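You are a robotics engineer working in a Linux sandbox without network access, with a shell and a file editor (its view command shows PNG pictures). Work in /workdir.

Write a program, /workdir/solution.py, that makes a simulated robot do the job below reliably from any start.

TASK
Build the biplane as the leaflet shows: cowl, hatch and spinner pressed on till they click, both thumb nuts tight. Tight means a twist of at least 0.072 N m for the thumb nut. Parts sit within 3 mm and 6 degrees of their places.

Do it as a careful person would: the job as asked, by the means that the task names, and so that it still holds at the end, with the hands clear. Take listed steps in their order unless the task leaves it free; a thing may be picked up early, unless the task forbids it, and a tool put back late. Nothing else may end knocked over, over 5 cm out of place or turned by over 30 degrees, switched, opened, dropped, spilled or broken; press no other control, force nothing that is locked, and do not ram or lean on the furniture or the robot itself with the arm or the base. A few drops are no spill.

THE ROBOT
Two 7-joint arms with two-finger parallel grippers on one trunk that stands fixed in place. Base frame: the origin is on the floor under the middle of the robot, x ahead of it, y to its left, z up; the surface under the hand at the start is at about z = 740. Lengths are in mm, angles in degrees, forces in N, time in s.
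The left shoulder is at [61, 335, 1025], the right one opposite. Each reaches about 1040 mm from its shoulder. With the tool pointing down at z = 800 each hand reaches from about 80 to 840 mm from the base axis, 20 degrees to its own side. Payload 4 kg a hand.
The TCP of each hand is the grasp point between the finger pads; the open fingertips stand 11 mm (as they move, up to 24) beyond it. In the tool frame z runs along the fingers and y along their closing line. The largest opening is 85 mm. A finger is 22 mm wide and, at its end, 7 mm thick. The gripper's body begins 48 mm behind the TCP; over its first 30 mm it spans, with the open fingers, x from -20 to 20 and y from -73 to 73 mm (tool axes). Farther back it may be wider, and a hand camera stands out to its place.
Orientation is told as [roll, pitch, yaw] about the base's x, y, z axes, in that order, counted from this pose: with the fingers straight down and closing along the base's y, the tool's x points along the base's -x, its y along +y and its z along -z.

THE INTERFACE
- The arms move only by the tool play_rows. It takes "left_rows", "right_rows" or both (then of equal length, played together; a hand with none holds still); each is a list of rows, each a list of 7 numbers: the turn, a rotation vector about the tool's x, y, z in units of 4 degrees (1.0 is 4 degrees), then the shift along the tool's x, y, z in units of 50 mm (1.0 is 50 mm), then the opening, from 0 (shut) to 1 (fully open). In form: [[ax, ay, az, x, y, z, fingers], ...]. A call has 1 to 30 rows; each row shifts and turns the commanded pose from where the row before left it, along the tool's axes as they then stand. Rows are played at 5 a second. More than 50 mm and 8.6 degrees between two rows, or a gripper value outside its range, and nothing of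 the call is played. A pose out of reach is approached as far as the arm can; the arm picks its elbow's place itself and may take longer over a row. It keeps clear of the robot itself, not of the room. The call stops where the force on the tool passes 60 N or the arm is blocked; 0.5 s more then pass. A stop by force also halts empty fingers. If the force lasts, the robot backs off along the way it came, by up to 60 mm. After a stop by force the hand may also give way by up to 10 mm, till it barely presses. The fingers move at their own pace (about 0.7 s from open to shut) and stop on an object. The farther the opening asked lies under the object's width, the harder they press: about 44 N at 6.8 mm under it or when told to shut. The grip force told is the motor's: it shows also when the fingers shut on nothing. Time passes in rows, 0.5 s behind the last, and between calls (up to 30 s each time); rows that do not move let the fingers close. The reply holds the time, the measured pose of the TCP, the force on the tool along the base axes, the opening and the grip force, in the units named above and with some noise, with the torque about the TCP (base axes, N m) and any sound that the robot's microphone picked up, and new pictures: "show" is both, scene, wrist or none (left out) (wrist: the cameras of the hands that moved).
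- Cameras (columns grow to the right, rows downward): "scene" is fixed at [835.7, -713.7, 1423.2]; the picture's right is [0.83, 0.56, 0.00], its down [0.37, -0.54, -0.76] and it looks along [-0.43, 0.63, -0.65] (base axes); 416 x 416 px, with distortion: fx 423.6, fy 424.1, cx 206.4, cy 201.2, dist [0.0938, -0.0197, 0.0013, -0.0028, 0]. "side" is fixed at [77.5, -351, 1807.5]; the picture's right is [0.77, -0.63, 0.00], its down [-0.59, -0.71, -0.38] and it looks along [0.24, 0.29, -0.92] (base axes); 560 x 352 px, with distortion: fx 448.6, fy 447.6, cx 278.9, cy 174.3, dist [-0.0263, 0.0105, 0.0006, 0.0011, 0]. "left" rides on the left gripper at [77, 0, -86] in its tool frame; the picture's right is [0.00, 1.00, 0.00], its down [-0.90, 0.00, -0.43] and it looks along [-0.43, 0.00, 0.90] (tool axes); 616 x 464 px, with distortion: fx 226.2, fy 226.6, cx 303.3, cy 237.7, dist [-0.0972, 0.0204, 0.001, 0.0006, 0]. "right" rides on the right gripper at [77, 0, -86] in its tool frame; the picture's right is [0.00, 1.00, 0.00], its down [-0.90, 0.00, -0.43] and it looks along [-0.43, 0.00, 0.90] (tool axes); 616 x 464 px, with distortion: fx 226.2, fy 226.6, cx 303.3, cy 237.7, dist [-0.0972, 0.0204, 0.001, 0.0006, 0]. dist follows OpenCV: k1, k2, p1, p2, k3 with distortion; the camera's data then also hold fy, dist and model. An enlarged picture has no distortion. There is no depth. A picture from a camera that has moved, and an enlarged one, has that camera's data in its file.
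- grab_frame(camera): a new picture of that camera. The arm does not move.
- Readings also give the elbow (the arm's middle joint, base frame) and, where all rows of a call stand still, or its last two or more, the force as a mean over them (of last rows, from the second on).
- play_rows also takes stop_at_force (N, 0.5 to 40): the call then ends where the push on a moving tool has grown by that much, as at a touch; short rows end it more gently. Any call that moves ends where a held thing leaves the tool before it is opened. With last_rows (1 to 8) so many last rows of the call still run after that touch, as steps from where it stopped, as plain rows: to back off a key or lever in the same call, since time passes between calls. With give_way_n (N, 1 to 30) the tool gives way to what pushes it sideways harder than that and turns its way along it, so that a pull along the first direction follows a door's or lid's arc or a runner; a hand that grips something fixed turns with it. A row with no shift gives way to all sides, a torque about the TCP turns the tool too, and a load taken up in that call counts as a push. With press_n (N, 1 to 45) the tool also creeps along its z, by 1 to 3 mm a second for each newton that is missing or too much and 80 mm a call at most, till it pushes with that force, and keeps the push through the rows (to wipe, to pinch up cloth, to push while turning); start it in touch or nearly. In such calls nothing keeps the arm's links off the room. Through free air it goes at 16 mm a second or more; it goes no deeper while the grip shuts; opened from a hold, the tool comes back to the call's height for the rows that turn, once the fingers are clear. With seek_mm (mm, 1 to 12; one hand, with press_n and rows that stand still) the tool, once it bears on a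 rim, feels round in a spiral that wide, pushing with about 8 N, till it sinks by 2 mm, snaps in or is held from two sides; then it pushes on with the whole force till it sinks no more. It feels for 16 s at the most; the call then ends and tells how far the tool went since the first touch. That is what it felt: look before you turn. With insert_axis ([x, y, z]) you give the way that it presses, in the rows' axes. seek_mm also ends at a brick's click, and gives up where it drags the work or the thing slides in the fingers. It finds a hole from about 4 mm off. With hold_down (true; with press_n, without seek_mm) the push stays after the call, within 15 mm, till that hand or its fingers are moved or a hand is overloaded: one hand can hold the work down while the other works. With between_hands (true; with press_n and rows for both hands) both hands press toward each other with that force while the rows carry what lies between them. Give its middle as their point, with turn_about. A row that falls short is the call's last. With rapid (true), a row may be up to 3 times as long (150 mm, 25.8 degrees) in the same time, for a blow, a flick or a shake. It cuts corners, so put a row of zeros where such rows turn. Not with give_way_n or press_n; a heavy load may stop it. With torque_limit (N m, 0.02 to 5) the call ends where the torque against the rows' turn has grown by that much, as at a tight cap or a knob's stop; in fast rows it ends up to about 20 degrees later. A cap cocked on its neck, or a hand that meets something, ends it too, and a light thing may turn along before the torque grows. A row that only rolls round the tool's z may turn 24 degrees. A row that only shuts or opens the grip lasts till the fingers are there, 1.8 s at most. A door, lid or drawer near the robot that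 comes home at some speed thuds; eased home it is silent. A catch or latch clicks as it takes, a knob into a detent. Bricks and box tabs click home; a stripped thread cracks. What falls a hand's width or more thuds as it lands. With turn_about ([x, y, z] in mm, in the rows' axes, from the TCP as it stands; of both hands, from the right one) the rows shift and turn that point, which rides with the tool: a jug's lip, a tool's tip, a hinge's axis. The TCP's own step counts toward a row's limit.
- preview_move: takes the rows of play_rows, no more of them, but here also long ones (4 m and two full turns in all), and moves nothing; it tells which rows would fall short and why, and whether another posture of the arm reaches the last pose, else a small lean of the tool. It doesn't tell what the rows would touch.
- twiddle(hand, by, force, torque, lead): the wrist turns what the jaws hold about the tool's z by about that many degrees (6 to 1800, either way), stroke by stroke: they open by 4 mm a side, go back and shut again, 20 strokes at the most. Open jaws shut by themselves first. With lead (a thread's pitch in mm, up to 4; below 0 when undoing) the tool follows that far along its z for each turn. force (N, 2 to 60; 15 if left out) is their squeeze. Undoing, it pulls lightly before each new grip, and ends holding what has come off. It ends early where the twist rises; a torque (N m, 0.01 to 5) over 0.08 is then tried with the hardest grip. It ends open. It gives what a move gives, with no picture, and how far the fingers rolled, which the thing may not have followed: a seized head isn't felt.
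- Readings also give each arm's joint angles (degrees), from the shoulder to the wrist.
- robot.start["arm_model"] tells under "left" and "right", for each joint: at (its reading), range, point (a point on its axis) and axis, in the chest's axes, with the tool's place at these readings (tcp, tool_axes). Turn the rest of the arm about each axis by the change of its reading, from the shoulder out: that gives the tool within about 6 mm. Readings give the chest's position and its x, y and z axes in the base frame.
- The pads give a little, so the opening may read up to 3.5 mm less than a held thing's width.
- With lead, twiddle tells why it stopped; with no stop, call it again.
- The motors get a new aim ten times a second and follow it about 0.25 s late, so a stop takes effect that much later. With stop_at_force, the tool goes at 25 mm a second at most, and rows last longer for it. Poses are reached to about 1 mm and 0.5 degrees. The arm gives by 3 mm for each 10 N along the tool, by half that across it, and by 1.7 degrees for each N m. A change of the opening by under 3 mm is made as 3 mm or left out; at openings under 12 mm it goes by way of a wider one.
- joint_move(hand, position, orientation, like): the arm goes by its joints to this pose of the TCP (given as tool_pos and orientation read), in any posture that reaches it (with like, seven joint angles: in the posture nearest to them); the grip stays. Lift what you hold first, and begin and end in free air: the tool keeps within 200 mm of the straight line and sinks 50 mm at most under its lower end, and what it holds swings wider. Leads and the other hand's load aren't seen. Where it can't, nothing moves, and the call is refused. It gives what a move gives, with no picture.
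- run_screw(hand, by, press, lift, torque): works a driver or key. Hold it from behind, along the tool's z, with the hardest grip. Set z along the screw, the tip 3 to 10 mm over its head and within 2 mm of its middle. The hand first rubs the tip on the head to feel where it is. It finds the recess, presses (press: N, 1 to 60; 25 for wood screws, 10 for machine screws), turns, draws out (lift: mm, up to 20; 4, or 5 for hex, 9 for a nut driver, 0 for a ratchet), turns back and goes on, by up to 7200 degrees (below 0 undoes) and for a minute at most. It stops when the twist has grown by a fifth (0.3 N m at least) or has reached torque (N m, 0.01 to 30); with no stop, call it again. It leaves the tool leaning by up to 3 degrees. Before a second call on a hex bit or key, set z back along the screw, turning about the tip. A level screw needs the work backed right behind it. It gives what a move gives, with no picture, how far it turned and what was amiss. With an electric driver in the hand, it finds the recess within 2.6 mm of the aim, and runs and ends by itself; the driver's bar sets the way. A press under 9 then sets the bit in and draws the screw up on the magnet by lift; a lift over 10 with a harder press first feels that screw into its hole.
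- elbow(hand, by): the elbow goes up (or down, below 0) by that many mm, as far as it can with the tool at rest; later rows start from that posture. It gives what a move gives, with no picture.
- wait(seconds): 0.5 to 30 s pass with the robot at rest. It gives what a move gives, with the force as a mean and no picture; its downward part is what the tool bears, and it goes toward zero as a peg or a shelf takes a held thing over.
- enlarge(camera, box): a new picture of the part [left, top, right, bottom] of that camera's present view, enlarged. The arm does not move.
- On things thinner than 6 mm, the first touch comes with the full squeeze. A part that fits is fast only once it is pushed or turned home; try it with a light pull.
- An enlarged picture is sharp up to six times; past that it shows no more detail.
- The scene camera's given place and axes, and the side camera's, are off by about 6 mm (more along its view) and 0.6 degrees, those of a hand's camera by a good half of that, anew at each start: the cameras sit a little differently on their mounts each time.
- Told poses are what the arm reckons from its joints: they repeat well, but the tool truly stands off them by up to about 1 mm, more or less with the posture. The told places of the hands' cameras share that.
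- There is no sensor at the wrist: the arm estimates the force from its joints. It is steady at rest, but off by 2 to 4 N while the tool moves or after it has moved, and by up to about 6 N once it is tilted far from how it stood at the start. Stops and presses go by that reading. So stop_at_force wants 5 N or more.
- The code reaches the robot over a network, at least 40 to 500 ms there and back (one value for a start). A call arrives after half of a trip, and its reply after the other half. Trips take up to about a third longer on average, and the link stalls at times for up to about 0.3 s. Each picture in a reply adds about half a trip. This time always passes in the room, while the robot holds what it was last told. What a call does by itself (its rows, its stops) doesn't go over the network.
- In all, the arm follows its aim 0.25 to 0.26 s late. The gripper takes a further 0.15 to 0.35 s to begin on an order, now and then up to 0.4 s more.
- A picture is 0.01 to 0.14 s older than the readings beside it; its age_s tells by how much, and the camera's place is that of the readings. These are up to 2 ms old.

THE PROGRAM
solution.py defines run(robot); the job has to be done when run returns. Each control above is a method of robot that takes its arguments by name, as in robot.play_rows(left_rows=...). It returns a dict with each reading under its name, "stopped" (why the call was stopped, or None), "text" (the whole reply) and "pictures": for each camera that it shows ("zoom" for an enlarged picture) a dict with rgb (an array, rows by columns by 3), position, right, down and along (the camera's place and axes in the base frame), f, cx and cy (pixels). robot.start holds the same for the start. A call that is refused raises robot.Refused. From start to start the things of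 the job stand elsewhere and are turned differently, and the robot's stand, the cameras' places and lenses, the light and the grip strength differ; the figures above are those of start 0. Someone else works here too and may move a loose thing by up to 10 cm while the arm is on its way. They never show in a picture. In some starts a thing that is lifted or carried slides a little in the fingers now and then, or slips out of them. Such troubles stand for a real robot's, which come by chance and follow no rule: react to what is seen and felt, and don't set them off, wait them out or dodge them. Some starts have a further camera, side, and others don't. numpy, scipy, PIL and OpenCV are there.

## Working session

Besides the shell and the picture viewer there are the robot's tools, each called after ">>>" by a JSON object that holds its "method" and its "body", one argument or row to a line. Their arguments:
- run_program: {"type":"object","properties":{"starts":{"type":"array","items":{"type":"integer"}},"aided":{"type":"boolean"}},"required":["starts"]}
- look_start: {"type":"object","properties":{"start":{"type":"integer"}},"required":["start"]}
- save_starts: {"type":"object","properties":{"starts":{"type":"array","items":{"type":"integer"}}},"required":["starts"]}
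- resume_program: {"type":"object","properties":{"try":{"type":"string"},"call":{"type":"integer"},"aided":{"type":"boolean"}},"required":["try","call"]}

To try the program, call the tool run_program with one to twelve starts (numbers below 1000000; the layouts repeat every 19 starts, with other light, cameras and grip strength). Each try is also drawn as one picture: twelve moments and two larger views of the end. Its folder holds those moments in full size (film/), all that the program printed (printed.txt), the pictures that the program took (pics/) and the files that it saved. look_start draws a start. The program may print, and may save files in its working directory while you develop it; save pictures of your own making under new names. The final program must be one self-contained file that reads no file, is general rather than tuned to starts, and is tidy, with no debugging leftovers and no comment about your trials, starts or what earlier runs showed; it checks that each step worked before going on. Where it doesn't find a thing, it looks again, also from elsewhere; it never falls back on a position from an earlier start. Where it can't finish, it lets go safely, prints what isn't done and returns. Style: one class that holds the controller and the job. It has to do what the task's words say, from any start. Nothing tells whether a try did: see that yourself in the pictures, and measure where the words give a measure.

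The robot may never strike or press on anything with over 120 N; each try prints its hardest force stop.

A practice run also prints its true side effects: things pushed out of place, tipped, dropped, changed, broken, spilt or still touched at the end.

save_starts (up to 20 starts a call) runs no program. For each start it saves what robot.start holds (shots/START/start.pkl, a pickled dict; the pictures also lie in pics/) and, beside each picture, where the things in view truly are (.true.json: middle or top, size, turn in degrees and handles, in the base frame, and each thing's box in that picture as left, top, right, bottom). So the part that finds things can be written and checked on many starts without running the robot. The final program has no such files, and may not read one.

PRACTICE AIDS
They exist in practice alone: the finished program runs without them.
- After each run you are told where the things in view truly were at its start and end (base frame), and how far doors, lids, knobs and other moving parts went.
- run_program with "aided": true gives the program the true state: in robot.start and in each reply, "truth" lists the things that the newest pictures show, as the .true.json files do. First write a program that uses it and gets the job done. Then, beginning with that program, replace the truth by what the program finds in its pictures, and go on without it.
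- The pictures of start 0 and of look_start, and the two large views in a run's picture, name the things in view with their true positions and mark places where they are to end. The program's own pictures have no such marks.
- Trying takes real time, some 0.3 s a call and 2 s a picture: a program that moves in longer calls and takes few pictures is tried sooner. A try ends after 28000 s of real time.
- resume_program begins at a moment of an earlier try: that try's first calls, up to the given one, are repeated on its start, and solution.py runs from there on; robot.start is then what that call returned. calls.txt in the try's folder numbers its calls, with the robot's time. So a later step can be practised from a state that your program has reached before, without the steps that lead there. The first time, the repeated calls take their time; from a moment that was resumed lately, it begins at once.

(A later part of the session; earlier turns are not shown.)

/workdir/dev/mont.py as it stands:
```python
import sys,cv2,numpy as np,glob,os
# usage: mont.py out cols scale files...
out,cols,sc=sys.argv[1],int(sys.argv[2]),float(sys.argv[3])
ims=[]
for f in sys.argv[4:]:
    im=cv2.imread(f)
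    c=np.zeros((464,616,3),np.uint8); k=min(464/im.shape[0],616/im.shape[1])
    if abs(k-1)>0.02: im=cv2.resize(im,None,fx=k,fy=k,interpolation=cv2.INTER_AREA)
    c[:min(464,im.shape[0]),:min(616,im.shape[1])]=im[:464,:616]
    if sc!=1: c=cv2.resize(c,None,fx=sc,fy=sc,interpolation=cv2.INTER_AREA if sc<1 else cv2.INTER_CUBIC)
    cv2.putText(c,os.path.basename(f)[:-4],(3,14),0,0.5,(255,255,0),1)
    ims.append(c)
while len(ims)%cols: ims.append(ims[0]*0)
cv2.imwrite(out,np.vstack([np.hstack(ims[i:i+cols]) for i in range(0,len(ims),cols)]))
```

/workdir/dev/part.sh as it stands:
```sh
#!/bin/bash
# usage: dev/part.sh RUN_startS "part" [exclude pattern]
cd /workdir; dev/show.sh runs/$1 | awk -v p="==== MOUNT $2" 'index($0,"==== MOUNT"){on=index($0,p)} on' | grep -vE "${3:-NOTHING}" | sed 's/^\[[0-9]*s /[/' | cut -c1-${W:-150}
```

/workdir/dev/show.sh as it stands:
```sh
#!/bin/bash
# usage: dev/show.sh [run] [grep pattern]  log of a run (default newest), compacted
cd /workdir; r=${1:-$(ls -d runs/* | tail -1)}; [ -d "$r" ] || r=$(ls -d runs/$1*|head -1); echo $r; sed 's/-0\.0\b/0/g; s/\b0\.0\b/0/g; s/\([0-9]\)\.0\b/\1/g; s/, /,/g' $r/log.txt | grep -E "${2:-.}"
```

```bash
cd /workdir && sed -n 330,651p src/a_geom.py
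```

```text
                  rect(6.6, 29.4, -2.3, 2.3, z)]
    return shape(edges, [], [prism(outline, 2, 0, 5)], "yellow red | gold grey")


def fin_shape():
    blade = [(-15.6, 0), (-17.8, 1.2), (-18.5, 3.1), (0.8, 43.1), (8, 47.8), (17, 47.8), (24.2, 37.7),
             (25.1, 14.2), (22.4, 1.8), (20.2, 0)]
    tab = [(11, 0), (11, -9.5), (9.5, -11), (-9.5, -11), (-11, -9.5), (-11, 0)]
    return shape([prism_edges(blade + tab, 1, -2, 2)], [], [prism(blade, 1, -2, 2), prism(tab, 1, -2, 2)],
                 "red | wood grey")


AEROFOIL = [(-24, 3.4), (-22.5, 5.1), (-19, 7), (-13, 8), (8, 8), (21, 5.9), (34.1, 2.4)]


def wing_body(root, tip):
    section = np.array(AEROFOIL + [(34, 0), (-22, 0)])
    stations = [(root, 1), (tip - 17, 1), (tip - 9, 0.93), (tip - 3, 0.7), (tip, 0.3)]
    return np.concatenate([np.insert((section - (3, 3)) * size + (3, 3), 1, y, axis=1)
                           for y, size in stations])


def wing_ribs(places):
    return [line([(x, y, z) for x, z in outline]) for y in places for outline in (AEROFOIL, [(-22, 0), (34, 0)])]


def lower_wing_shape(side):
    flip = np.array([1, side, 1])
    body = prism(AEROFOIL + [(34, 0), (-22, 0)], 1, 0, 114)
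    tongue = np.r_[box(-16.5, 19.5, -14.5, 0, 1, 7), box(-15, 18, -16.3, 0, 2.5, 5.5)]
    edges = wing_ribs((0, 99.8, 113.8)) + [line([(x, 0, z), (x, 112, z)]) for x, z in AEROFOIL[::6]]
    edges += [line([(x, 0, z), (x, -14.5, z)]) for x in (-16.5, 19.5) for z in (1, 7)]
    edges += [rect(-10.2, 10.2, 86.7, 90.9, z) for z in (0, 8)]
    return shape([edge * flip for edge in edges], [],
                 [body * flip, wing_body(0, 131) * flip, tongue * flip], "yellow red wood | gold grey")


def upper_wing_shape():
    half = wing_ribs((134.2, 148.2)) + [line([(x, 0, z), (x, 146, z)]) for x, z in AEROFOIL[::6]]
    for z in (0, 8):
        half += [rect(-10.8, 10.8, 104.8, 111.4, z), circle((0, 24, z), 2.65, count=12)]
    return shape([mirrored(np.concatenate(half))], [], [mirrored(wing_body(0, 165))], "yellow red | gold grey")


def strut_shape():
    foot, head = [(14, 3), (9, 17)], [(9, 64), (14, 78)]
    lower_tab, upper_tab = [(8.5, -7), (10, -4.8), (10, 0)], [(10, 78), (10, 83.5)]
    flange = [(-12, -6), (12, -6), (12, 6), (-12, 6)]
    edges = [line([(end * x, y, z) for x, z in half])
             for half in (foot + head + upper_tab, lower_tab) for end in (1, -1) for y in (-2, 2)]
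    edges += [prism_edges(flange, 2, 0, 3), rect(-8.5, 8.5, -0.75, 0.75, 86), rect(-8.5, 8.5, -0.75, 0.75, -7)]
    edges += [line([(x, -2, 78), (x, 2, 78)]) for x in (-14, 14)]
    flares = [prism([(end * x, z) for x, z in half for end in (1, -1)], 1, -2, 2) for half in (foot, head)]
    return shape(edges, [], [prism(flange, 2, 0, 3), box(-9, 9, -2, 2, -7, 86), *flares], "wood | grey")


def nut_shape():
    knob, boss = turned([(4, 8.7), (13, 8.7)], 2), turned([(0, 7), (4, 7)], 2)
    rims = [circle((0, 0, z), radius) for z, radius in ((0, 3.4), (0, 7), (4, 7), (4, 8.5), (13, 8.5), (13, 2.6))]
    return shape(rims, [knob], [knob, boss], "grey wood")


WRIST = shape(bodies=[box(*limits) for limits in hand_boxes(0)[8:]])
FUSELAGE = fuselage_shape()
STANDS = stands_shape()
TABLE_Z = -12
MAT_HEIGHT = 740.0 - TABLE_Z
# A little under the mat and the table, which the fingertips may brush.
GROUND = shape(bodies=[box(-151, 205, -410, 410, -40, -1.5), box(-900, 900, -900, 900, -60, TABLE_Z - 1.5)])
EASEL = shape([line([(0, -210, 5), (0, 210, 5), (148.5, 210, 262), (148.5, -210, 262)], True)],
              bodies=[prism([(0, 0), (0, 5), (148.5, 262), (300, 0)], 1, -210, 210)])


def beyond_mat(points):
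    """How far points in the board's frame lie outside the mat; below 0 on it."""
    return np.maximum(np.abs(points[..., 0] - 27) - 178, np.abs(points[..., 1]) - 410)


# A pair of opposite faces for the pads.  pose: their middle, with y along the closing line; width: how
# far apart they are; face: half their size in x and z; reach: how far past it the fingertips may go;
# offset: where in x the pads had best have their middle.
Hold = namedtuple("Hold", "pose width face reach offset", defaults=(0,))
# tool: the tool's pose in the part's frame; cost: what speaks against this grip; spare: whether it is on
# another hold than the best.
Grip = namedtuple("Grip", "tool width cost spare", defaults=(0, False))


def grips_on(hold):
    """The grips on a hold from every side, with the fingers slid along it and drawn back."""
    spots = np.array(list(product(np.linspace(-1, 1, 15), (0,), np.linspace(-1, 1, 15))))
    spots *= hold.face[0], 0, hold.face[1]
    for flip, lean, slide, back in product((0, 180), range(0, 360, 15), (0, -5, 5, -10, 10), range(0, 16, 2)):
        tips = frame(hold.offset, yaw=flip, pitch=lean) @ frame(slide, 0, back - hold.reach)
        x, _, z = apply(inv(tips), spots).T
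        under = (np.abs(x) <= 11) & (z >= 0) & (z <= 37)
        if under.mean() >= min(0.45, 10 / hold.face[0] / hold.face[1]) and z[under].max() >= 3.5:
            yield Grip(hold.pose @ tips @ DOWN @ frame(z=-fingertip(hold.width)), hold.width, 1.2 * abs(slide) + back)


# stand: where the kit presents the part (None: it lies loose); seat: its place on the plane; onto: the
# thing that takes it; way, depth: the direction in which it goes in, and how far; holds: the first is
# the best to mount it by; alike: the turns after which it is the same; aside: the step from before its
# seat to where it does not hide that; short: how far short of its seat a light push may leave it;
# beyond: how far past its seat that push aims (below 0 where the plane tips before a touch is felt);
# click: the most force to click it on, in N; lean: how far the hand may lean to put it on.
Part = namedtuple("Part", "shape stand seat onto way depth holds alike aside short beyond click lean",
                  defaults=((0, 0, 0), 2.2, 4, 0, 62))
DOWNWARD, AFT = (0, 0, -1), (1, 0, 0)
PITCH, THREAD = 0.8, 4.6    # of the studs, and how far a nut is screwed down them
ONE_WAY, TWO_WAYS, TWO_SIDES = [np.eye(4)], [np.eye(4), frame(yaw=180)], [np.eye(4), frame(roll=180)]


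def block(length, width, height, tints, seat):
    holds = [Hold(frame(z=height / 2), width, (length / 2, height / 2), height / 2 - 3),
             Hold(frame(z=height / 2, yaw=90), length, (width / 2, height / 2), height / 2 - 3),
             Hold(frame(z=height / 2, roll=90), height, (length / 2, width / 2), width / 2 - 3)]
    return Part(block_shape(length, width, height, tints), None, seat, "fuselage", DOWNWARD, 63 - seat[2, 3],
                holds, TWO_WAYS)


def cover(body, length, seat):
    holds = [Hold(frame(z=5.5), 38, (length / 2, 5), 3), Hold(frame(z=8, yaw=90), length, (17, 8), 5)]
    return Part(body, None, seat, "fuselage", DOWNWARD, 14, holds, TWO_WAYS, short=2.9, click=24, lean=32)


def chord_holds(middle, yaw, apart):
    """The holds across a wing: at its middle, and so far to either side that two hands have room."""
    return [Hold(frame(*middle, yaw) @ frame(aside), 58, (20, 2), 6.2) for aside in (0, -apart, apart)]


def lower_wing(side, stand):
    return Part(lower_wing_shape(side), stand, frame(0, 19 * side, 25.7), "fuselage", (0, -side, 0), 16.5,
                chord_holds((5, 68 * side, 2), -90 * side, 32), ONE_WAY, (-45, 10 * side, 45), short=1.8, beyond=9)


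def strut(side):
    return Part(strut_shape(), frame(97, 135 * side, 8), frame(0, 108 * side, 33),
                "left wing" if side > 0 else "right wing", DOWNWARD, 7,
                [Hold(frame(z=55), 4, (9, 20), 13), Hold(frame(z=34, yaw=90), 18, (2, 17), 6)], TWO_WAYS,
                (40, 0, 15), beyond=-1)


def thumb_nut(side):
    return Part(nut_shape(), None, frame(0, 24 * side, 120), "upper wing", DOWNWARD, 8.5,
                [Hold(frame(z=8), 17.5, (1, 5), 4)], [frame(yaw=yaw) for yaw in range(0, 360, 30)], (30, 0, 0),
                short=THREAD + 2.2, beyond=0, lean=1)


PARTS = {       # in the leaflet's order
    "battery": block(40, 18, 24, "blue table | grey", frame(64, 0, 49)),
    "receiver": block(24, 20, 20, "green mat | grey", frame(-39, 0, 53)),
    "hatch": cover(hatch_shape(), 54, frame(64, 0, 60)),
    "cowl": cover(cowl_shape(), 36, frame(-39, 0, 60)),
    "motor": Part(motor_shape(), frame(-20.8, 235, 16), frame(-58.3, 0, 44), "fuselage", DOWNWARD, 32,
                  [Hold(frame(-16.5, roll=roll), 22, (7.5, 1), 6, -4.5) for roll in (0, 90)], TWO_SIDES, (32, 0, 20),
                  lean=32),
    "propeller": Part(propeller_shape(), frame(-14.8, 335, 30), frame(-87.3, 0, 44), "motor", AFT, 13,
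                      [Hold(frame(-4), 80, (1, 2), 7)], TWO_SIDES, short=3),
    "spinner": Part(spinner_shape(), frame(-52.2, -340, 30, pitch=-3.5), frame(-95.3, 0, 44), "motor", AFT, 5,
                    [Hold(frame(-3.75), 16, (3.75, 1), 6, -8.75)], [frame(roll=roll) for roll in range(0, 360, 30)],
                    short=3, click=19, lean=32),
    "tailplane": Part(tailplane_shape(), frame(70.5, 305, 12), frame(148, 0, 60), "fuselage", DOWNWARD, 8,
                      [Hold(frame(15, y, 2.5, 90), 42, (half, 2.5), 1.2, offset)
                       for y, half, offset in ((0, 11, 0), (0, 3, 0), (-7, 7, -8), (7, 7, 8))], ONE_WAY, (-42, 0, 12)),
    "fin": Part(fin_shape(), frame(163.2, 178.6, 11), frame(166.3, 0, 66), "tailplane", DOWNWARD, 12,
                [Hold(frame(5, 0, 25), 4, (12, 15), 7), Hold(frame(z=-5, yaw=90, pitch=90), 22, (4.5, 2), 2, 7.5),
                 Hold(frame(z=-2), 4, (10, 8), 5), Hold(frame(8.7, 0, 18.4, roll=90), 58.8, (5, 2), 2)], ONE_WAY),
    "left wing": lower_wing(1, frame(158.7, 239.3, 12)),
    "right wing": lower_wing(-1, frame(79, -239.2, 12)),
    "left strut": strut(1),
    "right strut": strut(-1),
    "upper wing": Part(upper_wing_shape(), frame(159, -240, 12), frame(0, 0, 112), "fuselage", DOWNWARD, 16.5,
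                       chord_holds((5, 0, 2), 90, 45), ONE_WAY, (-62, 35, 0)),
    "left nut": thumb_nut(1),
    "right nut": thumb_nut(-1),
}


def is_nut(name):
    return name.endswith("nut")


def is_flat(name):
    return name.endswith(("wing", "tailplane", "fin", "strut"))


def has_entered(name, short):
    """Whether a part that is so far short of its seat is well inside it.  Sideways the plane has more play."""
    return short < PARTS[name].depth - (5 if PARTS[name].way == DOWNWARD else 8)


def shape_of(what):
    return PARTS[what].shape if what in PARTS else {"fuselage": FUSELAGE, "easel": EASEL}[what]


def middle_of(name):
    corners = PARTS[name].shape.corners
    return (corners.min(axis=0) + corners.max(axis=0)) / 2


def middle_at(name, pose):
    return apply(pose, middle_of(name))


def size_of(name):
    return 2 * norm(PARTS[name].shape.corners - middle_of(name), axis=1).max()


def turn_between(name, a, b):
    """The least angle between two poses of a part."""
    cosine = max(np.trace((a @ turn)[:3, :3].T @ b[:3, :3]) - 1 for turn in PARTS[name].alike) / 2
    return np.degrees(np.arccos(np.clip(cosine, -1, 1)))


@lru_cache
def grips_of(name):
    """All grips on a part in which the fingers are clear of the rest of it."""
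    part, grips = PARTS[name], []
    for rank, hold in enumerate(part.holds):
        fingers = hand_points(round(hold.width) + 3)
        fingers = fingers[fingers[:, 2] > fingertip(hold.width) - 37]
        grips += [grip._replace(cost=grip.cost + 25 * (rank > 0), spare=rank > 0) for grip in grips_on(hold)
                  if clearance(apply(grip.tool, fingers), [(part.shape, np.eye(4))], 1) > 0.5]
    return grips


def awkwardness(name, up):
    """How far a part with this vertical in its frame lies from the right way up, in degrees; more if it lies
    on a face of its best hold."""
    ups = np.array([up @ turn[:3, :3] for turn in PARTS[name].alike])
    return np.min(angle_between(ups, (0, 0, 1)) + 60 * np.abs(ups @ PARTS[name].holds[0].pose[:3, 1]))


@lru_cache
def centre_of_mass(name):
    cells = np.concatenate([cloud[Delaunay(cloud).simplices] for cloud in PARTS[name].shape.bodies])
    volumes = np.abs(np.linalg.det(cells[:, 1:] - cells[:, :1]))
    hollow = name in ("hatch", "cowl")
    return np.average(cells.mean(axis=1), axis=0, weights=volumes) + (0, 0, 2.5 * hollow)


@lru_cache
def postures(name):
    """The poses in which a part can rest on the plane z = 0, with its centre of mass over the origin."""
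    centre = centre_of_mass(name)
    corners = PARTS[name].shape.corners - centre
    faces = ConvexHull(corners).equations
    jolts = ring((0, 0, -np.cos(0.3)), np.sin(0.3))
    normals, found = [], []
    for *normal, offset in sorted(faces, key=lambda face: -face[3] - 8 * np.abs(face[:3]).max()):
        pose = frame(z=-offset)
        pose[:3, :3] = Rotation.align_vectors([DOWNWARD], [normal])[0].as_matrix()
        stable = (corners @ pose[:3, :3].T @ jolts.T).max(axis=0).min() > -offset - 0.1
        if stable and all(angle_between(normal, known) > 25 for known in normals):
            normals += [turn[:3, :3] @ normal for turn in PARTS[name].alike]
            found.append(pose @ frame(*-centre))
    return found


def toppled(name, ups):
    """The verticals in a part's frame with which it comes to rest when it is let go with these."""
    corners = PARTS[name].shape.corners - centre_of_mass(name)
    for step in np.linspace(0.07, 0.01, 90):
        contacts = corners[(ups @ corners.T).argmin(axis=1)]
        levers = contacts - ups * (contacts * ups).sum(axis=1, keepdims=True)
        ups = ups + step * levers / (norm(levers, axis=1, keepdims=True) + 0.5)
        ups /= norm(ups, axis=1, keepdims=True)
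    return ups


def ways_down(name, held, width):
    """The leans of the hand at which it can let go of a part on the plane z = 0, over the origin.  Each
    is told as a cost, which counts how the part falls and how it comes to lie, and the part's pose."""
    ways = []
    for lean in (0, 15, -15, 30, -30, 45):
        tool = frame(pitch=lean) @ DOWN
        pose = tool @ held
        bottom = apply(pose, PARTS[name].shape.corners)[:, 2].min()
        lowest = min(bottom, apply(tool, hand_shape(round(width), None).corners)[:, 2].min())
        ups = toppled(name, ring((0, 0, 0.99), 0.13, count=6) @ pose[:3, :3])
        fall = angle_between(ups, pose[2, :3]).mean()
        cost = np.mean([awkwardness(name, up) for up in ups]) + fall / 2 + max(0, fall - 30)
        ways.append((cost + 3 * (bottom - lowest) + abs(lean) / 10,
                     shifted(pose, (*-middle_at(name, pose)[:2], -lowest))))
    return ways


def settled(name, pose):
    """The pose of a part at rest with the small lean taken out that only the fit has given it, and for
    a round one with its hold level."""
    if len(PARTS[name].alike) > 2:
        spins = (from_step(to_step(PARTS[name].alike[1]) * share) for share in np.linspace(-0.5, 0.5, 31))
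        pose = min((pose @ spin for spin in spins), key=lambda each: awkwardness(name, each[2, :3]))
    for posture, turn in product(postures(name), PARTS[name].alike):
        up = pose[:3, :3] @ (posture @ turn)[2, :3]
        if angle_between(up, (0, 0, 1)) < 4:
            change, middle = np.eye(4), frame(*middle_at(name, pose))
            change[:3, :3] = Rotation.align_vectors([(0, 0, 1)], [up])[0].as_matrix()
            return middle @ change @ inv(middle) @ pose
    return pose


# rgb: the picture; camera: its told pose; lens: fx, fy, cx, cy and distortion; tool, width: its hand
# then; hands: the (shape, pose) of both hands and what they held.
View = namedtuple("View", "hand rgb camera lens tool width hands")
# score: the share of the model's edge points that the pictures show; support: how many more they show
# than not; doubt: how far off it may be sideways.
Fit = namedtuple("Fit", "pose score support doubt", defaults=(0.0, -np.inf, np.inf))
# pose, target: the part's pose before and after; gap: how much wider than it the fingers come down.
Plan = namedtuple("Plan", "grip pose target gap")
# pose: the part's pose in the tool's frame; width: the opening at which the fingers stopped on it.
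Load = namedtuple("Load", "name pose width")

HANDS = {"left": 1, "right": -1}
FULL_OPENING = 85.0
HIGH, LOW = 150, 40     # over the board: above everything, and above what lies loose
GOOD_FIT = 0.58
TOUCH = 6           # N
TIGHT = 0.14        # N m: twice what is asked, as the wrist feels it only roughly
USUAL_POSTURE = [0, 25, 0, 90, 0, 70, 0]
```

```bash
cd /workdir && W=200 dev/part.sh 045_start198 "right wing" | tail -22;  W=200 dev/part.sh 045_start198 "right strut"; python3 dev/mont.py /tmp/m.jpg 2 1.0 runs/045_start198/f181_upperwing_0.jpg runs/045_start198/f181_upperwing_1.jpg runs/045_start198/f185_upperwing_0.jpg runs/045_start198/f185_upperwing_1.jpg
```

```text
[c509] ==== MOUNT right wing
[c513] PLAN right wing right grip [5,-68,-4,0,0,90] gap 10 from [79,-239.2,12,0,0,0] lean 0 to [0.2,-21.1,25.7,0,0,-0.4] 7.5s
[c516] fit147 right wing 0.98 doubt 0.08 d [0,0.2,0.4,0.1,0,0]
[c519] fingers right 0 -> 58 41.1
[c521] carry right wing [73,148,71] 0.1s
[c524] watch True [-39,48,179] [0.1,-21.9,-90.6]
[c527] fit148 fuselage 0.00 doubt inf d [0,0,0,0,0,0]
[c527] fit149 fuselage 0.89 doubt 0.21 d [0.1,-0.3,0.5,0.3,-0.1,0.2]
[c527] fit150 fuselage 0.00 doubt inf d [0,0,0,0,0,0]
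[c527] fit151 right wing 0.95 doubt 0.06 d [-0.1,0,0.2,0.1,-0.4,0.2]
[c527] fit152 right wing 0.92 doubt 0.43 d [-0.1,0.1,-0.1,0,0,0]
[c528] feed clearance 4.77
[c535] push stopped left [-0.2,4.6,0.4] dF [-2,0,2] w 58
[c536] RELEASE right wing rel seat [0.2,4.3,0,0.2,0.2,-0.1]
[c537] fingers right 64 -> 64.5 0.1
[c541] fit153 fuselage 0.98 doubt 1.40 d [-0.1,5.3,0.4,0,-0.1,0.3]
[c541] fit154 fuselage 0.76 doubt 0.20 d [0.3,4,0.5,-0.3,0,0.7]
[c541] fit155 fuselage 0.94 doubt 1.08 d [0,1,0,0.1,0,-0.1]
[c541] fit156 right wing 1.00 doubt 0.06 d [-0.4,-0.8,-1.6,1.5,-0.6,-0.6]
[c541] ==== DONE right wing True rel seat [0.3,-0.5,0.4,1.2,-0.5,-0.6]
[c541] CHECKPOINT before left strut call 541 real 541 cpu 70
[c574] ==== MOUNT right strut
[c579] PLAN right strut right grip [0,0,42,0,0,0] gap 16 from [97,-135,8,0,0,0] lean 0 to [0.2,-105.3,33,0,0,0.4] 0.9s
[c583] fit167 right strut 0.93 doubt 0.21 d [-0.2,0,0,0,0,0]
[c586] fingers right 0 -> 4 37.9
[c588] carry right strut [40,60,60] 0.0s
[c591] watch True [39,60,210] [0.2,-21.9,-90]
[c594] fit168 right wing 1.00 doubt 0.09 d [0.8,-0.5,0.2,0.1,0,0.1]
[c594] fit169 right wing 0.98 doubt 0.83 d [1.6,0.1,-0.1,0.1,0,0]
[c594] fit170 right wing 0.97 doubt 0.77 d [0.8,0.5,-0.3,0.1,0.1,0]
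[c594] fit171 right strut 0.85 doubt 0.19 d [1,0,0.2,0,-0.1,0]
[c595] feed clearance 9
[c601] push free left [0.2,-0.2,0] dF [0,-2,1] w 4
[c603] fit172 right wing 1.00 doubt 0.19 d [0.1,-0.1,-0.1,-0.1,0.1,0.1]
[c603] RELEASE right strut rel seat [-1,-0.6,-0.3,1.3,-0.6,-0.9]
[c604] fingers right 14 -> 14 0
[c608] fit173 right wing 1.00 doubt 0.11 d [0.3,0.1,0,-0.1,0,0]
[c608] fit174 right wing 0.96 doubt 0.86 d [1,0.9,-0.3,0,0.1,0.1]
[c608] fit175 right wing 0.95 doubt 0.79 d [0.7,0.7,-0.4,0,0.1,0.1]
[c608] fit176 right strut 0.86 doubt 0.06 d [0.6,0.3,0.7,-0.1,0.5,-0.2]
[c608] ==== DONE right strut True rel seat [-0.4,-0.4,-0.6,1.1,-0.1,-0.7]
[c608] CHECKPOINT before upper wing call 608 real 588 cpu 75
```

View /tmp/m.jpg

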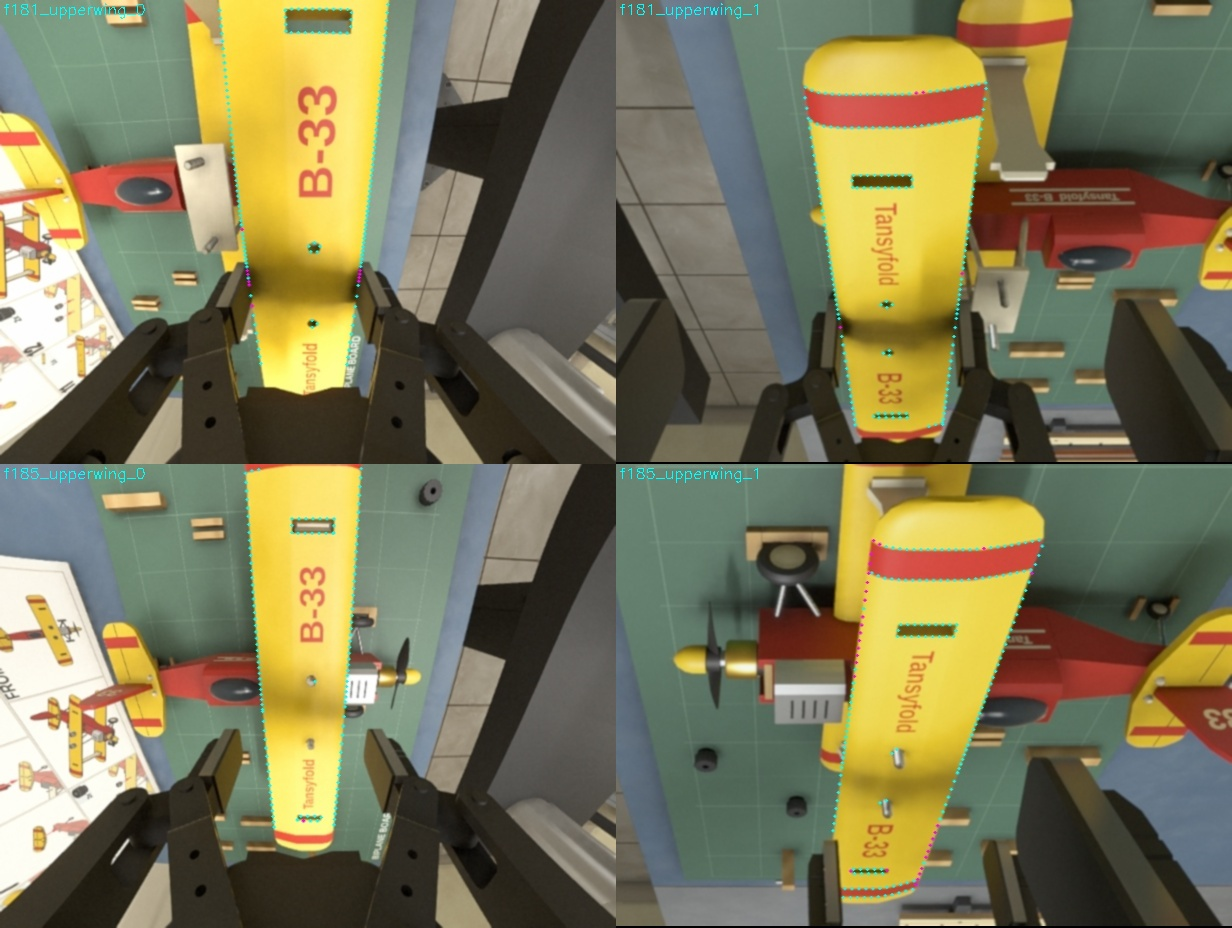

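```bash
cd /workdir && W=220 dev/part.sh 045_start198 "left nut" ;  W=220 dev/part.sh 045_start198 "right nut"; ls runs/045_start198 | grep -E "f(19|2[0-9])[0-9].*jpg" | tr '\n' ' '; ls runs/045_start198/film
```

```text
[c645] ==== MOUNT left nut
[c649] PLAN left nut right grip [0,0,4,0,0,0] gap 16 from [-109.6,-164.4,0.4,0,0,-4.1] lean 0 to [0.4,25.2,120,0,0,90.3] 0.3s
[c653] fit186 left nut 0.19 doubt 0.25 d [-4.3,4.2,0,0,0,0]
[c653] fit187 left nut 0.20 doubt 0.36 d [-5,4.1,-0.2,-0.5,0.5,0]
[c653] !! TROUBLE left nut RuntimeError('the left nut is not where it was')
[c654] fingers right 39.2 -> 39.2 0.1
[c667] fit188 fuselage 0.92 doubt 0.20 d [0.1,1.5,0.1,-0.1,-0.1,0.2]
[c667] fit189 fuselage 0.92 doubt 0.16 d [0,0,0,0,0,0]
[c667] PLANE [0,1.5,0,0,0,0.2] True
[c682] fit190 easel 0.41 doubt 0.82 d [-2,-16.1,0,0,0.1,2.8]
[c682] fit191 easel 0.56 doubt 0.49 d [-9.2,73,-0.1,-0.1,0,2.7]
[c682] fit192 easel 1.00 doubt 0.35 d [-10.6,33.1,0.4,0.3,-0.1,3]
[c682] fit193 easel 1.00 doubt 0.35 d [-10.6,-26.9,0.4,0.3,-0.1,3]
[c682] cand194 left nut [[58,-114],[-57,-189],[67,-28],[63,12],[-32,-23]]
[c694] rec195 left nut 0.53 [25.1,-104.7,20.1,144.6,27.2,84.3] awk 128 8.9s
[c702] rec196 left nut 0.81 [-56.7,-188.4,0.3,0.1,0.1,24.6] awk 0 1.0s
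[c704] PLAN left nut right grip [-10,0,4,0,0,0] gap 16 from [-56.7,-188.4,0.3,0,0,35.6] lean 0 to [-0.1,25.5,120,0,0,90.2] 3.0s
[c708] fit197 left nut 0.86 doubt 0.17 d [0.2,-0.3,0,0,0,0]
[c711] fingers right 0 -> 17.5 42.2
[c713] carry left nut [150,150,140] 0.1s
[c716] watch True [29,190,251] [-0.2,-21.9,-89.9]
[c719] fit198 upper wing 1.00 doubt 0.15 d [0.5,0,-0.4,-0.1,0,0]
[c719] fit199 upper wing 0.98 doubt 0.30 d [0.5,0,-0.4,0.2,0,0.1]
[c719] fit200 upper wing 0.98 doubt 0.29 d [0,-0.1,-0.1,0.3,0,0.1]
[c719] fit201 left nut 0.69 doubt 0.12 d [-0.8,0.1,0.7,0,0,0]
[c719] fit202 left nut 0.68 doubt 0.13 d [-0.7,0.1,0.7,0,0,0]
[c719] fit203 left nut 0.68 doubt 0.12 d [0,0,0,0,0,0]
[c719] fit204 left nut 0.68 doubt 0.13 d [-0.8,0,0.7,0,0,0]
[c719] fit205 left nut 0.69 doubt 0.13 d [0,0,0,0,0,0]
[c719] fit206 left nut 0.70 doubt 0.13 d [-0.9,-0.1,0.5,0,0,0]
[c719] fit207 left nut 0.70 doubt 0.12 d [0,0,0,0,0,0]
[c719] fit208 left nut 0.66 doubt 0.13 d [-0.7,0,0.8,0,0,0]
[c719] fit209 left nut 0.69 doubt 0.13 d [-0.1,0,0,0,0,0]
[c719] fit210 left nut 0.70 doubt 0.13 d [-0.9,0,0.4,0,0,0]
[c719] fit211 left nut 0.70 doubt 0.13 d [0,0,0,0,0,0]
[c720] feed clearance 4.89
[c727] push stopped left [0,0.1,-3.7] dF [4,-1,2] w 17.5
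[c732] fit212 upper wing 0.95 doubt 0.64 d [-0.7,-0.6,-0.2,0,0,0.2]
[c736] fingers left 0 -> 58 41.5
   c737 twiddle {'fingers rolled': '450','strokes': '4'} [479.5,62.1,904.9] [-0.6,-0.3,-179.8]
[c737] !! PATH right -4.17 5 hand of 6
   c739 twiddle {'fingers rolled': '450','strokes': '4'} [479.2,60.8,903.9] [0.1,-0.4,90.1]
   c741 twiddle {'fingers rolled': '450','strokes': '4'} [479.8,60.5,903.4] [0.6,0.2,179.6]
[c741] !! PATH right -4.17 4 hand of 5
   c743 twiddle {'fingers rolled': '450','strokes': '4'} [479.4,60.6,901.9] [-0.6,0.2,89.9]
   c745 twiddle {'fingers rolled': '450','strokes': '4'} [479.6,60.5,901.1] [0.1,-0.3,179.4]
[c745] !! PATH right -4.17 4 hand of 5
   c747 twiddle {'stopped': 'the twist at the wrist rose to the torque asked for','fingers rolled': '28','strokes': '2'} [478.7,59.7,901.4] [-0.1,-0.1,-151.8]
[c747] !! PATH right -3.98 3 hand of 4
   c749 twiddle {'stopped': 'the twist at the wrist rose to the torque asked for','fingers rolled': '2','strokes': '2'} [476.7,58.7,901.8] [-0.2,0.1,-155.3]
[c750] fingers left 76 -> 76.8 0
[c754] fit213 upper wing 1.00 doubt 0.15 d [-0.9,-0.9,0,-0.3,0.1,0.4]
[c754] fit214 left nut 0.86 doubt 0.38 d [0.7,-0.5,-0.1,0.3,-0.8,0]
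[c754] ==== DONE left nut True rel seat [0.1,0.4,0.2,0.3,-0.8,0.3]
[c754] CHECKPOINT before right nut call 754 real 981 cpu 96
[c754] ==== MOUNT right nut
[c758] PLAN right nut right grip [0,0,4,0,0,180] gap 16 from [-38.8,-239.1,0.2,0,0,-129.6] lean 0 to [-0.3,-23.4,120,0,0,-89.8] 0.2s
[c761] fit215 right nut 0.81 doubt 0.15 d [0.3,-0.3,0,0,0,-0.1]
[c764] fingers right 0 -> 17.2 41.4
[c766] carry right nut [136,151,140] 0.2s
[c769] watch True [29,141,251] [0,-22.1,-90]
[c772] fit216 upper wing 1.00 doubt 0.10 d [0.1,0.2,0,0,0,-0.1]
[c772] fit217 upper wing 0.99 doubt 0.26 d [0.1,0.4,-0.1,0.2,0,0]
[c772] fit218 upper wing 0.99 doubt 0.25 d [0,0.2,0,0.2,0,0.1]
[c772] fit219 right nut 0.67 doubt 0.13 d [-0.2,0.2,0.2,0,0,0]
[c772] fit220 right nut 0.69 doubt 0.14 d [-0.1,0.2,0.1,0,-0.1,0]
[c772] fit221 right nut 0.65 doubt 0.13 d [-0.1,0,0.2,0,0,0]
[c772] fit222 right nut 0.65 doubt 0.12 d [0.1,0.2,0,0,0,0]
[c772] fit223 right nut 0.64 doubt 0.12 d [0,0,0,0,0,0]
[c772] fit224 right nut 0.64 doubt 0.13 d [-0.3,0.2,0.4,0,0,0]
[c772] fit225 right nut 0.63 doubt 0.13 d [0.3,0.1,-0.4,0,0,0]
[c772] fit226 right nut 0.69 doubt 0.12 d [0,0.3,0.1,0,-0.1,0]
[c772] fit227 right nut 0.69 doubt 0.12 d [0,0.1,0.1,0,0,0]
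[c772] fit228 right nut 0.60 doubt 0.14 d [0,0.3,-0.2,0,0,0]
[c772] fit229 right nut 0.63 doubt 0.15 d [-0.2,0,0.4,0,0,0]
[c773] feed clearance 4.37
[c779] push free left [0.5,0.5,-3.6] dF [-2,-3,4] w 17.2
[c784] fit230 upper wing 0.94 doubt 0.60 d [-1.2,-0.6,0.1,0.1,0,0.2]
[c788] fingers left 0 -> 58 41.3
   c789 twiddle {'fingers rolled': '450','strokes': '4'} [478.9,13,903.6] [-0.9,-0.2,179.9]
   c791 twiddle {'fingers rolled': '450','strokes': '4'} [478.9,13.6,902.2] [0.1,0.2,89.5]
   c793 twiddle {'fingers rolled': '450','strokes': '4'} [478.9,13.1,902.4] [0.3,-0.1,179.4]
   c795 twiddle {'fingers rolled': '450','strokes': '4'} [478.7,13.3,899.4] [0.2,0.4,89.5]
   c797 twiddle {'stopped': 'the twist at the wrist rose to the torque asked for','fingers rolled': '423','strokes': '6'} [479.1,13.5,901.1] [0.2,0.4,-158.8]
   c799 twiddle {'stopped': 'the twist at the wrist rose to the torque asked for','fingers rolled': '2','strokes': '2'} [479.1,13.5,901.2] [0.2,-0.1,-162.5]
[c800] fingers left 76 -> 76.8 0
[c804] fit231 upper wing 1.00 doubt 0.24 d [-0.8,0.7,-0.3,0.4,0,0]
[c804] fit232 right nut 0.82 doubt 0.44 d [0.2,-0.9,-0.2,0.2,-0.6,0]
[c804] ==== DONE right nut True rel seat [-0.1,0,0.1,0.2,-0.6,0.2]
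[c805] fingers left 82.8 -> 82.8 0
[c810] CHECKPOINT end call 810 real 1365 cpu 99
f190_easel_0.jpg f191_easel_0.jpg f192_easel_0.jpg f193_easel_0.jpg f194_search_0.jpg f195_Rleftnut_0.jpg f195_Rleftnut_1.jpg f196_Rleftnut_0.jpg f196_Rleftnut_1.jpg f197_leftnut_0.jpg f198_upperwing_0.jpg f199_upperwing_0.jpg f200_upperwing_0.jpg f201_leftnut_0.jpg f201_leftnut_1.jpg f202_leftnut_0.jpg f202_leftnut_1.jpg f203_leftnut_0.jpg f203_leftnut_1.jpg f204_leftnut_0.jpg f204_leftnut_1.jpg f205_leftnut_0.jpg f205_leftnut_1.jpg f206_leftnut_0.jpg f206_leftnut_1.jpg f207_leftnut_0.jpg f207_leftnut_1.jpg f208_leftnut_0.jpg f208_leftnut_1.jpg f209_leftnut_0.jpg f209_leftnut_1.jpg f210_leftnut_0.jpg f210_leftnut_1.jpg f211_leftnut_0.jpg f211_leftnut_1.jpg f212_upperwing_0.jpg f213_upperwing_0.jpg f214_leftnut_0.jpg f215_rightnut_0.jpg f216_upperwing_0.jpg f217_upperwing_0.jpg f218_upperwing_0.jpg f219_rightnut_0.jpg f219_rightnut_1.jpg f220_rightnut_0.jpg f220_rightnut_1.jpg f221_rightnut_0.jpg f221_rightnut_1.jpg f222_rightnut_0.jpg f222_rightnut_1.jpg f223_rightnut_0.jpg f223_rightnut_1.jpg f224_rightnut_0.jpg f224_rightnut_1.jpg f225_rightnut_0.jpg f225_rightnut_1.jpg f226_rightnut_0.jpg f226_rightnut_1.jpg f227_rightnut_0.jpg f227_rightnut_1.jpg f228_rightnut_0.jpg f228_rightnut_1.jpg f229_rightnut_0.jpg f229_rightnut_1.jpg f230_upperwing_0.jpg f231_upperwing_0.jpg f232_rightnut_0.jpg 00_0s.png
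01_51s.png
02_89s.png
03_149s.png
04_242s.png
05_380s.png
06_521s.png
07_720s.png
08_889s.png
09_1135s.png
10_1365s.png
11_1622s.png
```

```bash
cd /workdir/runs/045_start198 && python3 ../../dev/mont.py /tmp/m.jpg 3 0.75 f188_fuselage_0.jpg f188_fuselage_1.jpg f198_upperwing_0.jpg f213_upperwing_0.jpg f216_upperwing_0.jpg f231_upperwing_0.jpg
```

```text
(no output)
```

View /tmp/m.jpg

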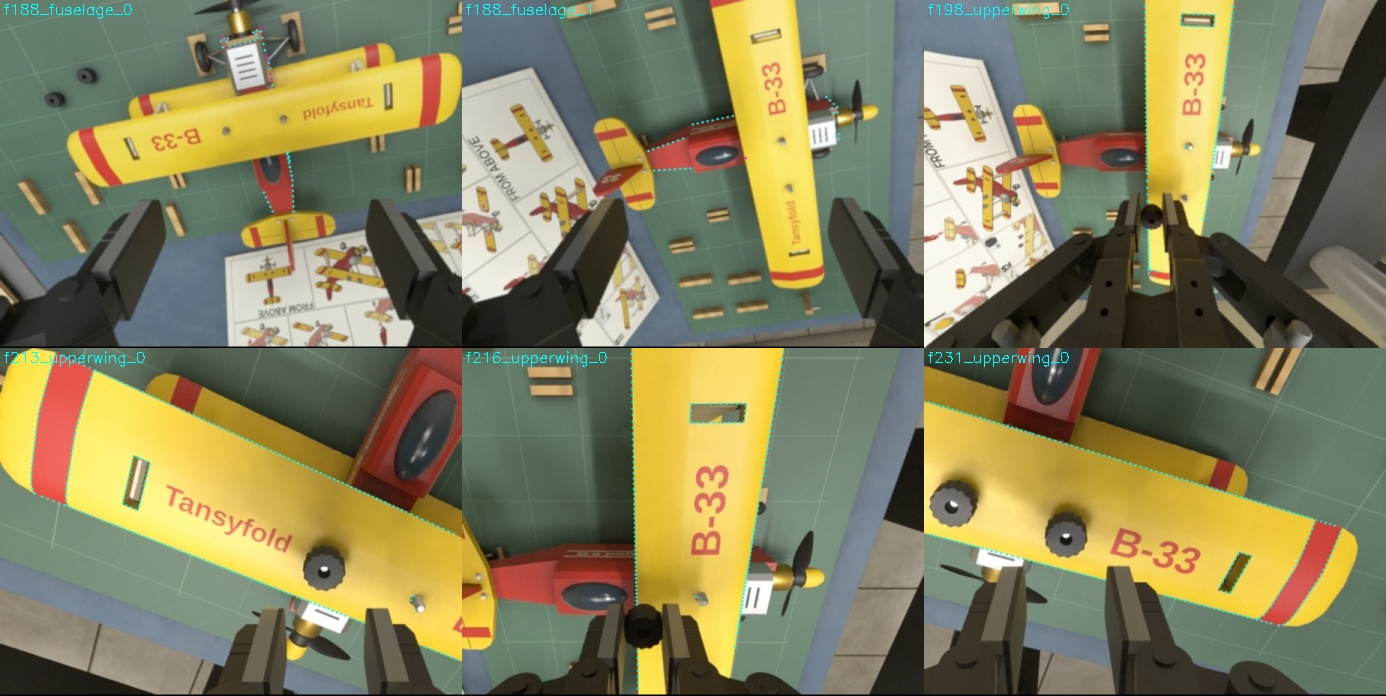

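```bash
cd /workdir/runs/045_start198 && sed -n 727,752p calls.txt | cut -c1-260; cat ../../src/b_motion.py
```

```text
727 1082.3 s wait
728 1083.1 s play_rows
729 1083.2 s preview_move
730 1085.3 s play_rows
731 1086.4 s wait
732 1086.4 s enlarge
733 1087.3 s play_rows
734 1088.4 s wait
735 1090.5 s play_rows
736 1092.3 s play_rows
737 1135.0 s twiddle
738 1136.7 s play_rows
739 1170.3 s twiddle
740 1171.8 s play_rows
741 1215.2 s twiddle
742 1216.8 s play_rows
743 1250.6 s twiddle
744 1252.2 s play_rows
745 1296.8 s twiddle
746 1298.4 s play_rows
747 1312.8 s twiddle
748 1314.1 s play_rows
749 1325.4 s twiddle
750 1326.9 s play_rows
751 1328.8 s play_rows
752 1330.6 s play_rows
class BiplaneBuilder:
    """The controller and the job.  A step that goes wrong raises a RuntimeError, and is tried anew."""

    def __init__(self, robot):
        self.robot = robot
        self.reading = robot.start
        self.aim = {hand: self.tool(hand) for hand in HANDS}
        self.opening = {hand: FULL_OPENING for hand in HANDS}
        self.wide = {hand: robot.start["pictures"][hand] for hand in HANDS}
        self.told_mount = {hand: inv(self.tool(hand)) @ self.camera_pose(self.wide[hand]) for hand in HANDS}
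        self.mount_error = {hand: np.eye(4) for hand in HANDS}
        self.board = None       # the board's pose
        self.plane = None       # the same for the fuselage, which has some play on the board
        self.easel = None       # and for the leaflet's easel
        self.poses = {}         # where the parts that are not in a hand were last seen
        self.lost = {}          # where to look first for a part that has been lost sight of
        self.held = {}          # hand: Load
        self.mounted = []
        self.clicked = False    # whether a click has been heard since it was last listened for
        self.fast = False       # whether the part in work has clicked on or got tight
        self.tried = []         # the kinds of the plans and pushes that have been tried on the part in work

    @staticmethod
    def require(condition, complaint):
        if not condition:
            raise RuntimeError(complaint)

    @staticmethod
    def other(hand):
        return "right" if hand == "left" else "left"

    # ------------------------------------------------------------------------------- moving

    def tool(self, hand):
        roll, pitch, yaw = self.reading[hand + "_orientation"]
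        return frame(*self.reading[hand + "_tool_pos"], yaw, pitch, roll) @ DOWN

    def width(self, hand):
        return self.reading[hand + "_grip_width"]

    def force(self, hand):
        return np.array(self.reading[hand + "_ft_force"])

    def note(self, reply):
        self.reading = reply
        self.clicked |= "snap" in (reply.get("heard") or "")

    def wait(self):
        self.note(self.robot.wait(seconds=0.5))

    def rows(self, hand, start, goal, step=40.0, turn=8.0, spin=None):
        poses = path(start, goal, step, turn, spin)
        return [[*(change[3:] / 4).tolist(), *(change[:3] / 50).tolist(), self.opening[hand] / FULL_OPENING]
                for change in map(to_step, inv(poses[:-1]) @ poses[1:])]

    def play(self, hand, rows, goal, **options):
        """Plays rows that end at goal; False if the hand was stopped or fell short."""
        for first in range(0, len(rows), 30):
            self.note(self.robot.play_rows(**{hand + "_rows": rows[first:first + 30]}, **options))
            if self.reading["stopped"]:
                break
        miss, stopped = to_step(inv(goal) @ self.tool(hand)), self.reading["stopped"]
        arrived = not stopped and norm(miss[:3]) < 25 and norm(miss[3:]) < 5
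        if not arrived:
            self.wait()
        self.aim[hand] = goal if arrived else self.tool(hand)
        if hand in self.held and self.width(hand) < self.held[hand].width / 2:
            name, held, _ = self.held.pop(hand)
            self.lost[name] = self.landing(middle_at(name, self.tool(hand) @ held), DOWNWARD)
            raise RuntimeError(f"the {name} slipped out of the fingers")
        self.require(options or not stopped or "held thing" in stopped, f"the {hand} arm was {stopped}")
        return arrived

    def move(self, hand, goal, step=40.0, **options):
        start = self.aim[hand]
        if self.play(hand, self.rows(hand, start, goal, step), goal, **options):
            return True
        way = goal[:3, 3] - start[:3, 3]
        if "stop_at_force" in options and norm(way) > 1:
            share = (self.tool(hand)[:3, 3] - start[:3, 3]) @ way / (way @ way)
            self.aim[hand] = shifted(start, way * share)
        return False

    def rest(self, hand):
        """Lets a hand in free air come to rest, and learns from what it misses its aim by."""
        self.wait()
        miss = to_step(inv(self.aim[hand]) @ self.tool(hand))
        near = norm(miss[:3]) < 1.3 and norm(miss[3:]) < 0.6
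        self.aim[hand] = self.aim[hand] @ from_step(miss * (0.5 if near else 1))

    def set_fingers(self, hand, width):
        self.opening[hand] = float(np.clip(width, 0, FULL_OPENING))
        self.play(hand, self.rows(hand, self.aim[hand], self.aim[hand]) * 3, self.aim[hand])

    def reaches(self, hand, legs):
        """Whether the arm can follow these (pose, spin) legs from where it is."""
        starts = [self.aim[hand]] + [goal for goal, _ in legs]
        for turn in (15, 25, 45):
            rows = [row for start, (goal, spin) in zip(starts, legs)
                    for row in self.rows(hand, start, goal, 8 * turn, turn, spin)]
            if len(rows) <= 30:
                break
        try:
            return "fall short" not in self.robot.preview_move(**{hand + "_rows": rows})["text"]
        except self.robot.Refused:
            return False

    def bearing(self, hand, pose):
        """The direction of a pose from the foot of this hand's arm."""
        foot = self.robot.start["arm_model"][hand]["point"][0]
        return np.degrees(np.arctan2(pose[1, 3] - foot[1], pose[0, 3] - foot[0]))

    def roll(self, hand):
        """The last joint's angle as it would be if the arm did not swing its elbow to spare that joint."""
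        told, tool = self.reading[hand + "_joint angles"][6], self.aim[hand]
        return told + wrap(180 + HANDS[hand] * (self.bearing(hand, tool) - heading(tool @ DOWN)) - told)

    def spins(self, hand, start, goal, roll):
        """The turns about the vertical that lead to goal, each with the last joint's expected angle."""
        short = wrap(heading(goal @ DOWN) - heading(start @ DOWN))
        swing = wrap(self.bearing(hand, goal) - self.bearing(hand, start))
        options = [(spin, roll + HANDS[hand] * (swing - spin)) for spin in (short, short - 360, short + 360)]
        options.sort(key=lambda option: max(abs(option[1]), 150) + abs(option[0]) / 12)
        return [option for option in options if abs(option[1]) < 205]

    def passing_height(self, hand, tool, least=HIGH):
        """The TCP's height at which the hand and its load pass over what lies under this pose, and by the
        least height over the board."""
        clouds = [hand_points(width)[::7] for width in (0, 45, 85)]
        if hand in self.held:
            name, pose, width = self.held[hand]
            clouds = hand_points(round(width))[::3], apply(pose, PARTS[name].shape.points)
        points, height = apply(tool, np.concatenate(clouds)), HIGH
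        lift = self.board[2, 3] - points[:, 2].min()
        while height > least and (free := clearance(points + (0, 0, lift + height), self.scene(), 70) - 20) > 3:
            height = max(height - free, least)
        return tool[2, 3] + lift + height

    def routes(self, hand, start, goal, roll):
        """The ways up, across and down to goal: their legs, and the last joint's expected angle.  A load is
        carried low, so that it does not fall far if it slips; an empty hand goes low only for more reach."""
        for least, (spin, end) in product((LOW,) if hand in self.held else (HIGH, LOW),
                                          self.spins(hand, start, goal, roll)):
            heights = np.array([self.passing_height(hand, tool, least) for tool in path(start, goal, 25, 8, spin)])
            heights[[0, -1]] = np.maximum(heights[[0, -1]], (start[2, 3], goal[2, 3]))
            slopes = np.outer(np.arange(-300, 301, 5), np.linspace(-0.5, 0.5, len(heights)))
            ramps = slopes + (heights - slopes).max(axis=1, keepdims=True)
            first, last = min(ramps[:, [0, -1]], key=lambda ends: ends.sum() + 2 * ends.max())
            yield [(raised(start, first - start[2, 3]), None), (raised(goal, last - goal[2, 3]), spin),
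                   (goal, None)], end

    def route(self, hand, goal, then=(), later=None):
        """Legs to goal, from where the poses in then and, by another route, later can be reached too."""
        for legs, roll in self.routes(hand, self.aim[hand], goal, self.roll(hand)):
            near = legs + [(pose, None) for pose in then]
            if self.reaches(hand, near) and (later is None or any(
                    self.reaches(hand, near + more) for more, _ in self.routes(hand, near[-1][0], later, roll))):
                return legs
        return None

    def follow(self, hand, legs):
        rows, start = [], self.aim[hand]
        for goal, spin in legs:
            if spin or not np.allclose(start, goal):
                rows += self.rows(hand, start, goal, spin=spin)
            start = goal
        return self.play(hand, rows, start) if rows else True

    def travel(self, hand, goal, then=()):
        legs = self.route(hand, goal, then)
        return legs is not None and self.follow(hand, legs)

    def wound_up(self, hand):
        """Whether an arm has got into a posture in which its joints are soon at their ends."""
        first, second, third, _, fifth = self.reading[hand + "_joint angles"][:5]
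        return abs(first) > 85 or second < 0 or max(abs(third), abs(fifth)) > 125

    def park(self, hand, unwind=False):
        """Takes a hand out of the other's way, with its camera facing the board's middle, and its arm back to
        the usual posture if need be."""
        side, height = HANDS[hand], self.board[2, 3] + 280
        place = frame(440, self.board[1, 3] / 2 + side * 440, height)
        there = norm((self.aim[hand] - place)[:3, 3]) < 20 or any(
            self.travel(hand, place @ frame(yaw=yaw) @ DOWN) for yaw in (-side * 90, heading(self.aim[hand] @ DOWN)))
        if unwind or not there or self.wound_up(hand):
            self.move(hand, raised(self.aim[hand], max(0, height - self.aim[hand][2, 3])))
            for shift, yaw in product(((0, 0, 0), (90, 0, 90)), (-side * 90, 0, 180)):
                with suppress(self.robot.Refused):
                    self.note(self.robot.joint_move(hand=hand, position=(place[:3, 3] + shift).tolist(),
                                                    orientation=[0, 0, yaw], like=USUAL_POSTURE))
                    self.aim[hand] = self.tool(hand)
                    return
            self.require(there, f"the {hand} arm finds no way aside")
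```

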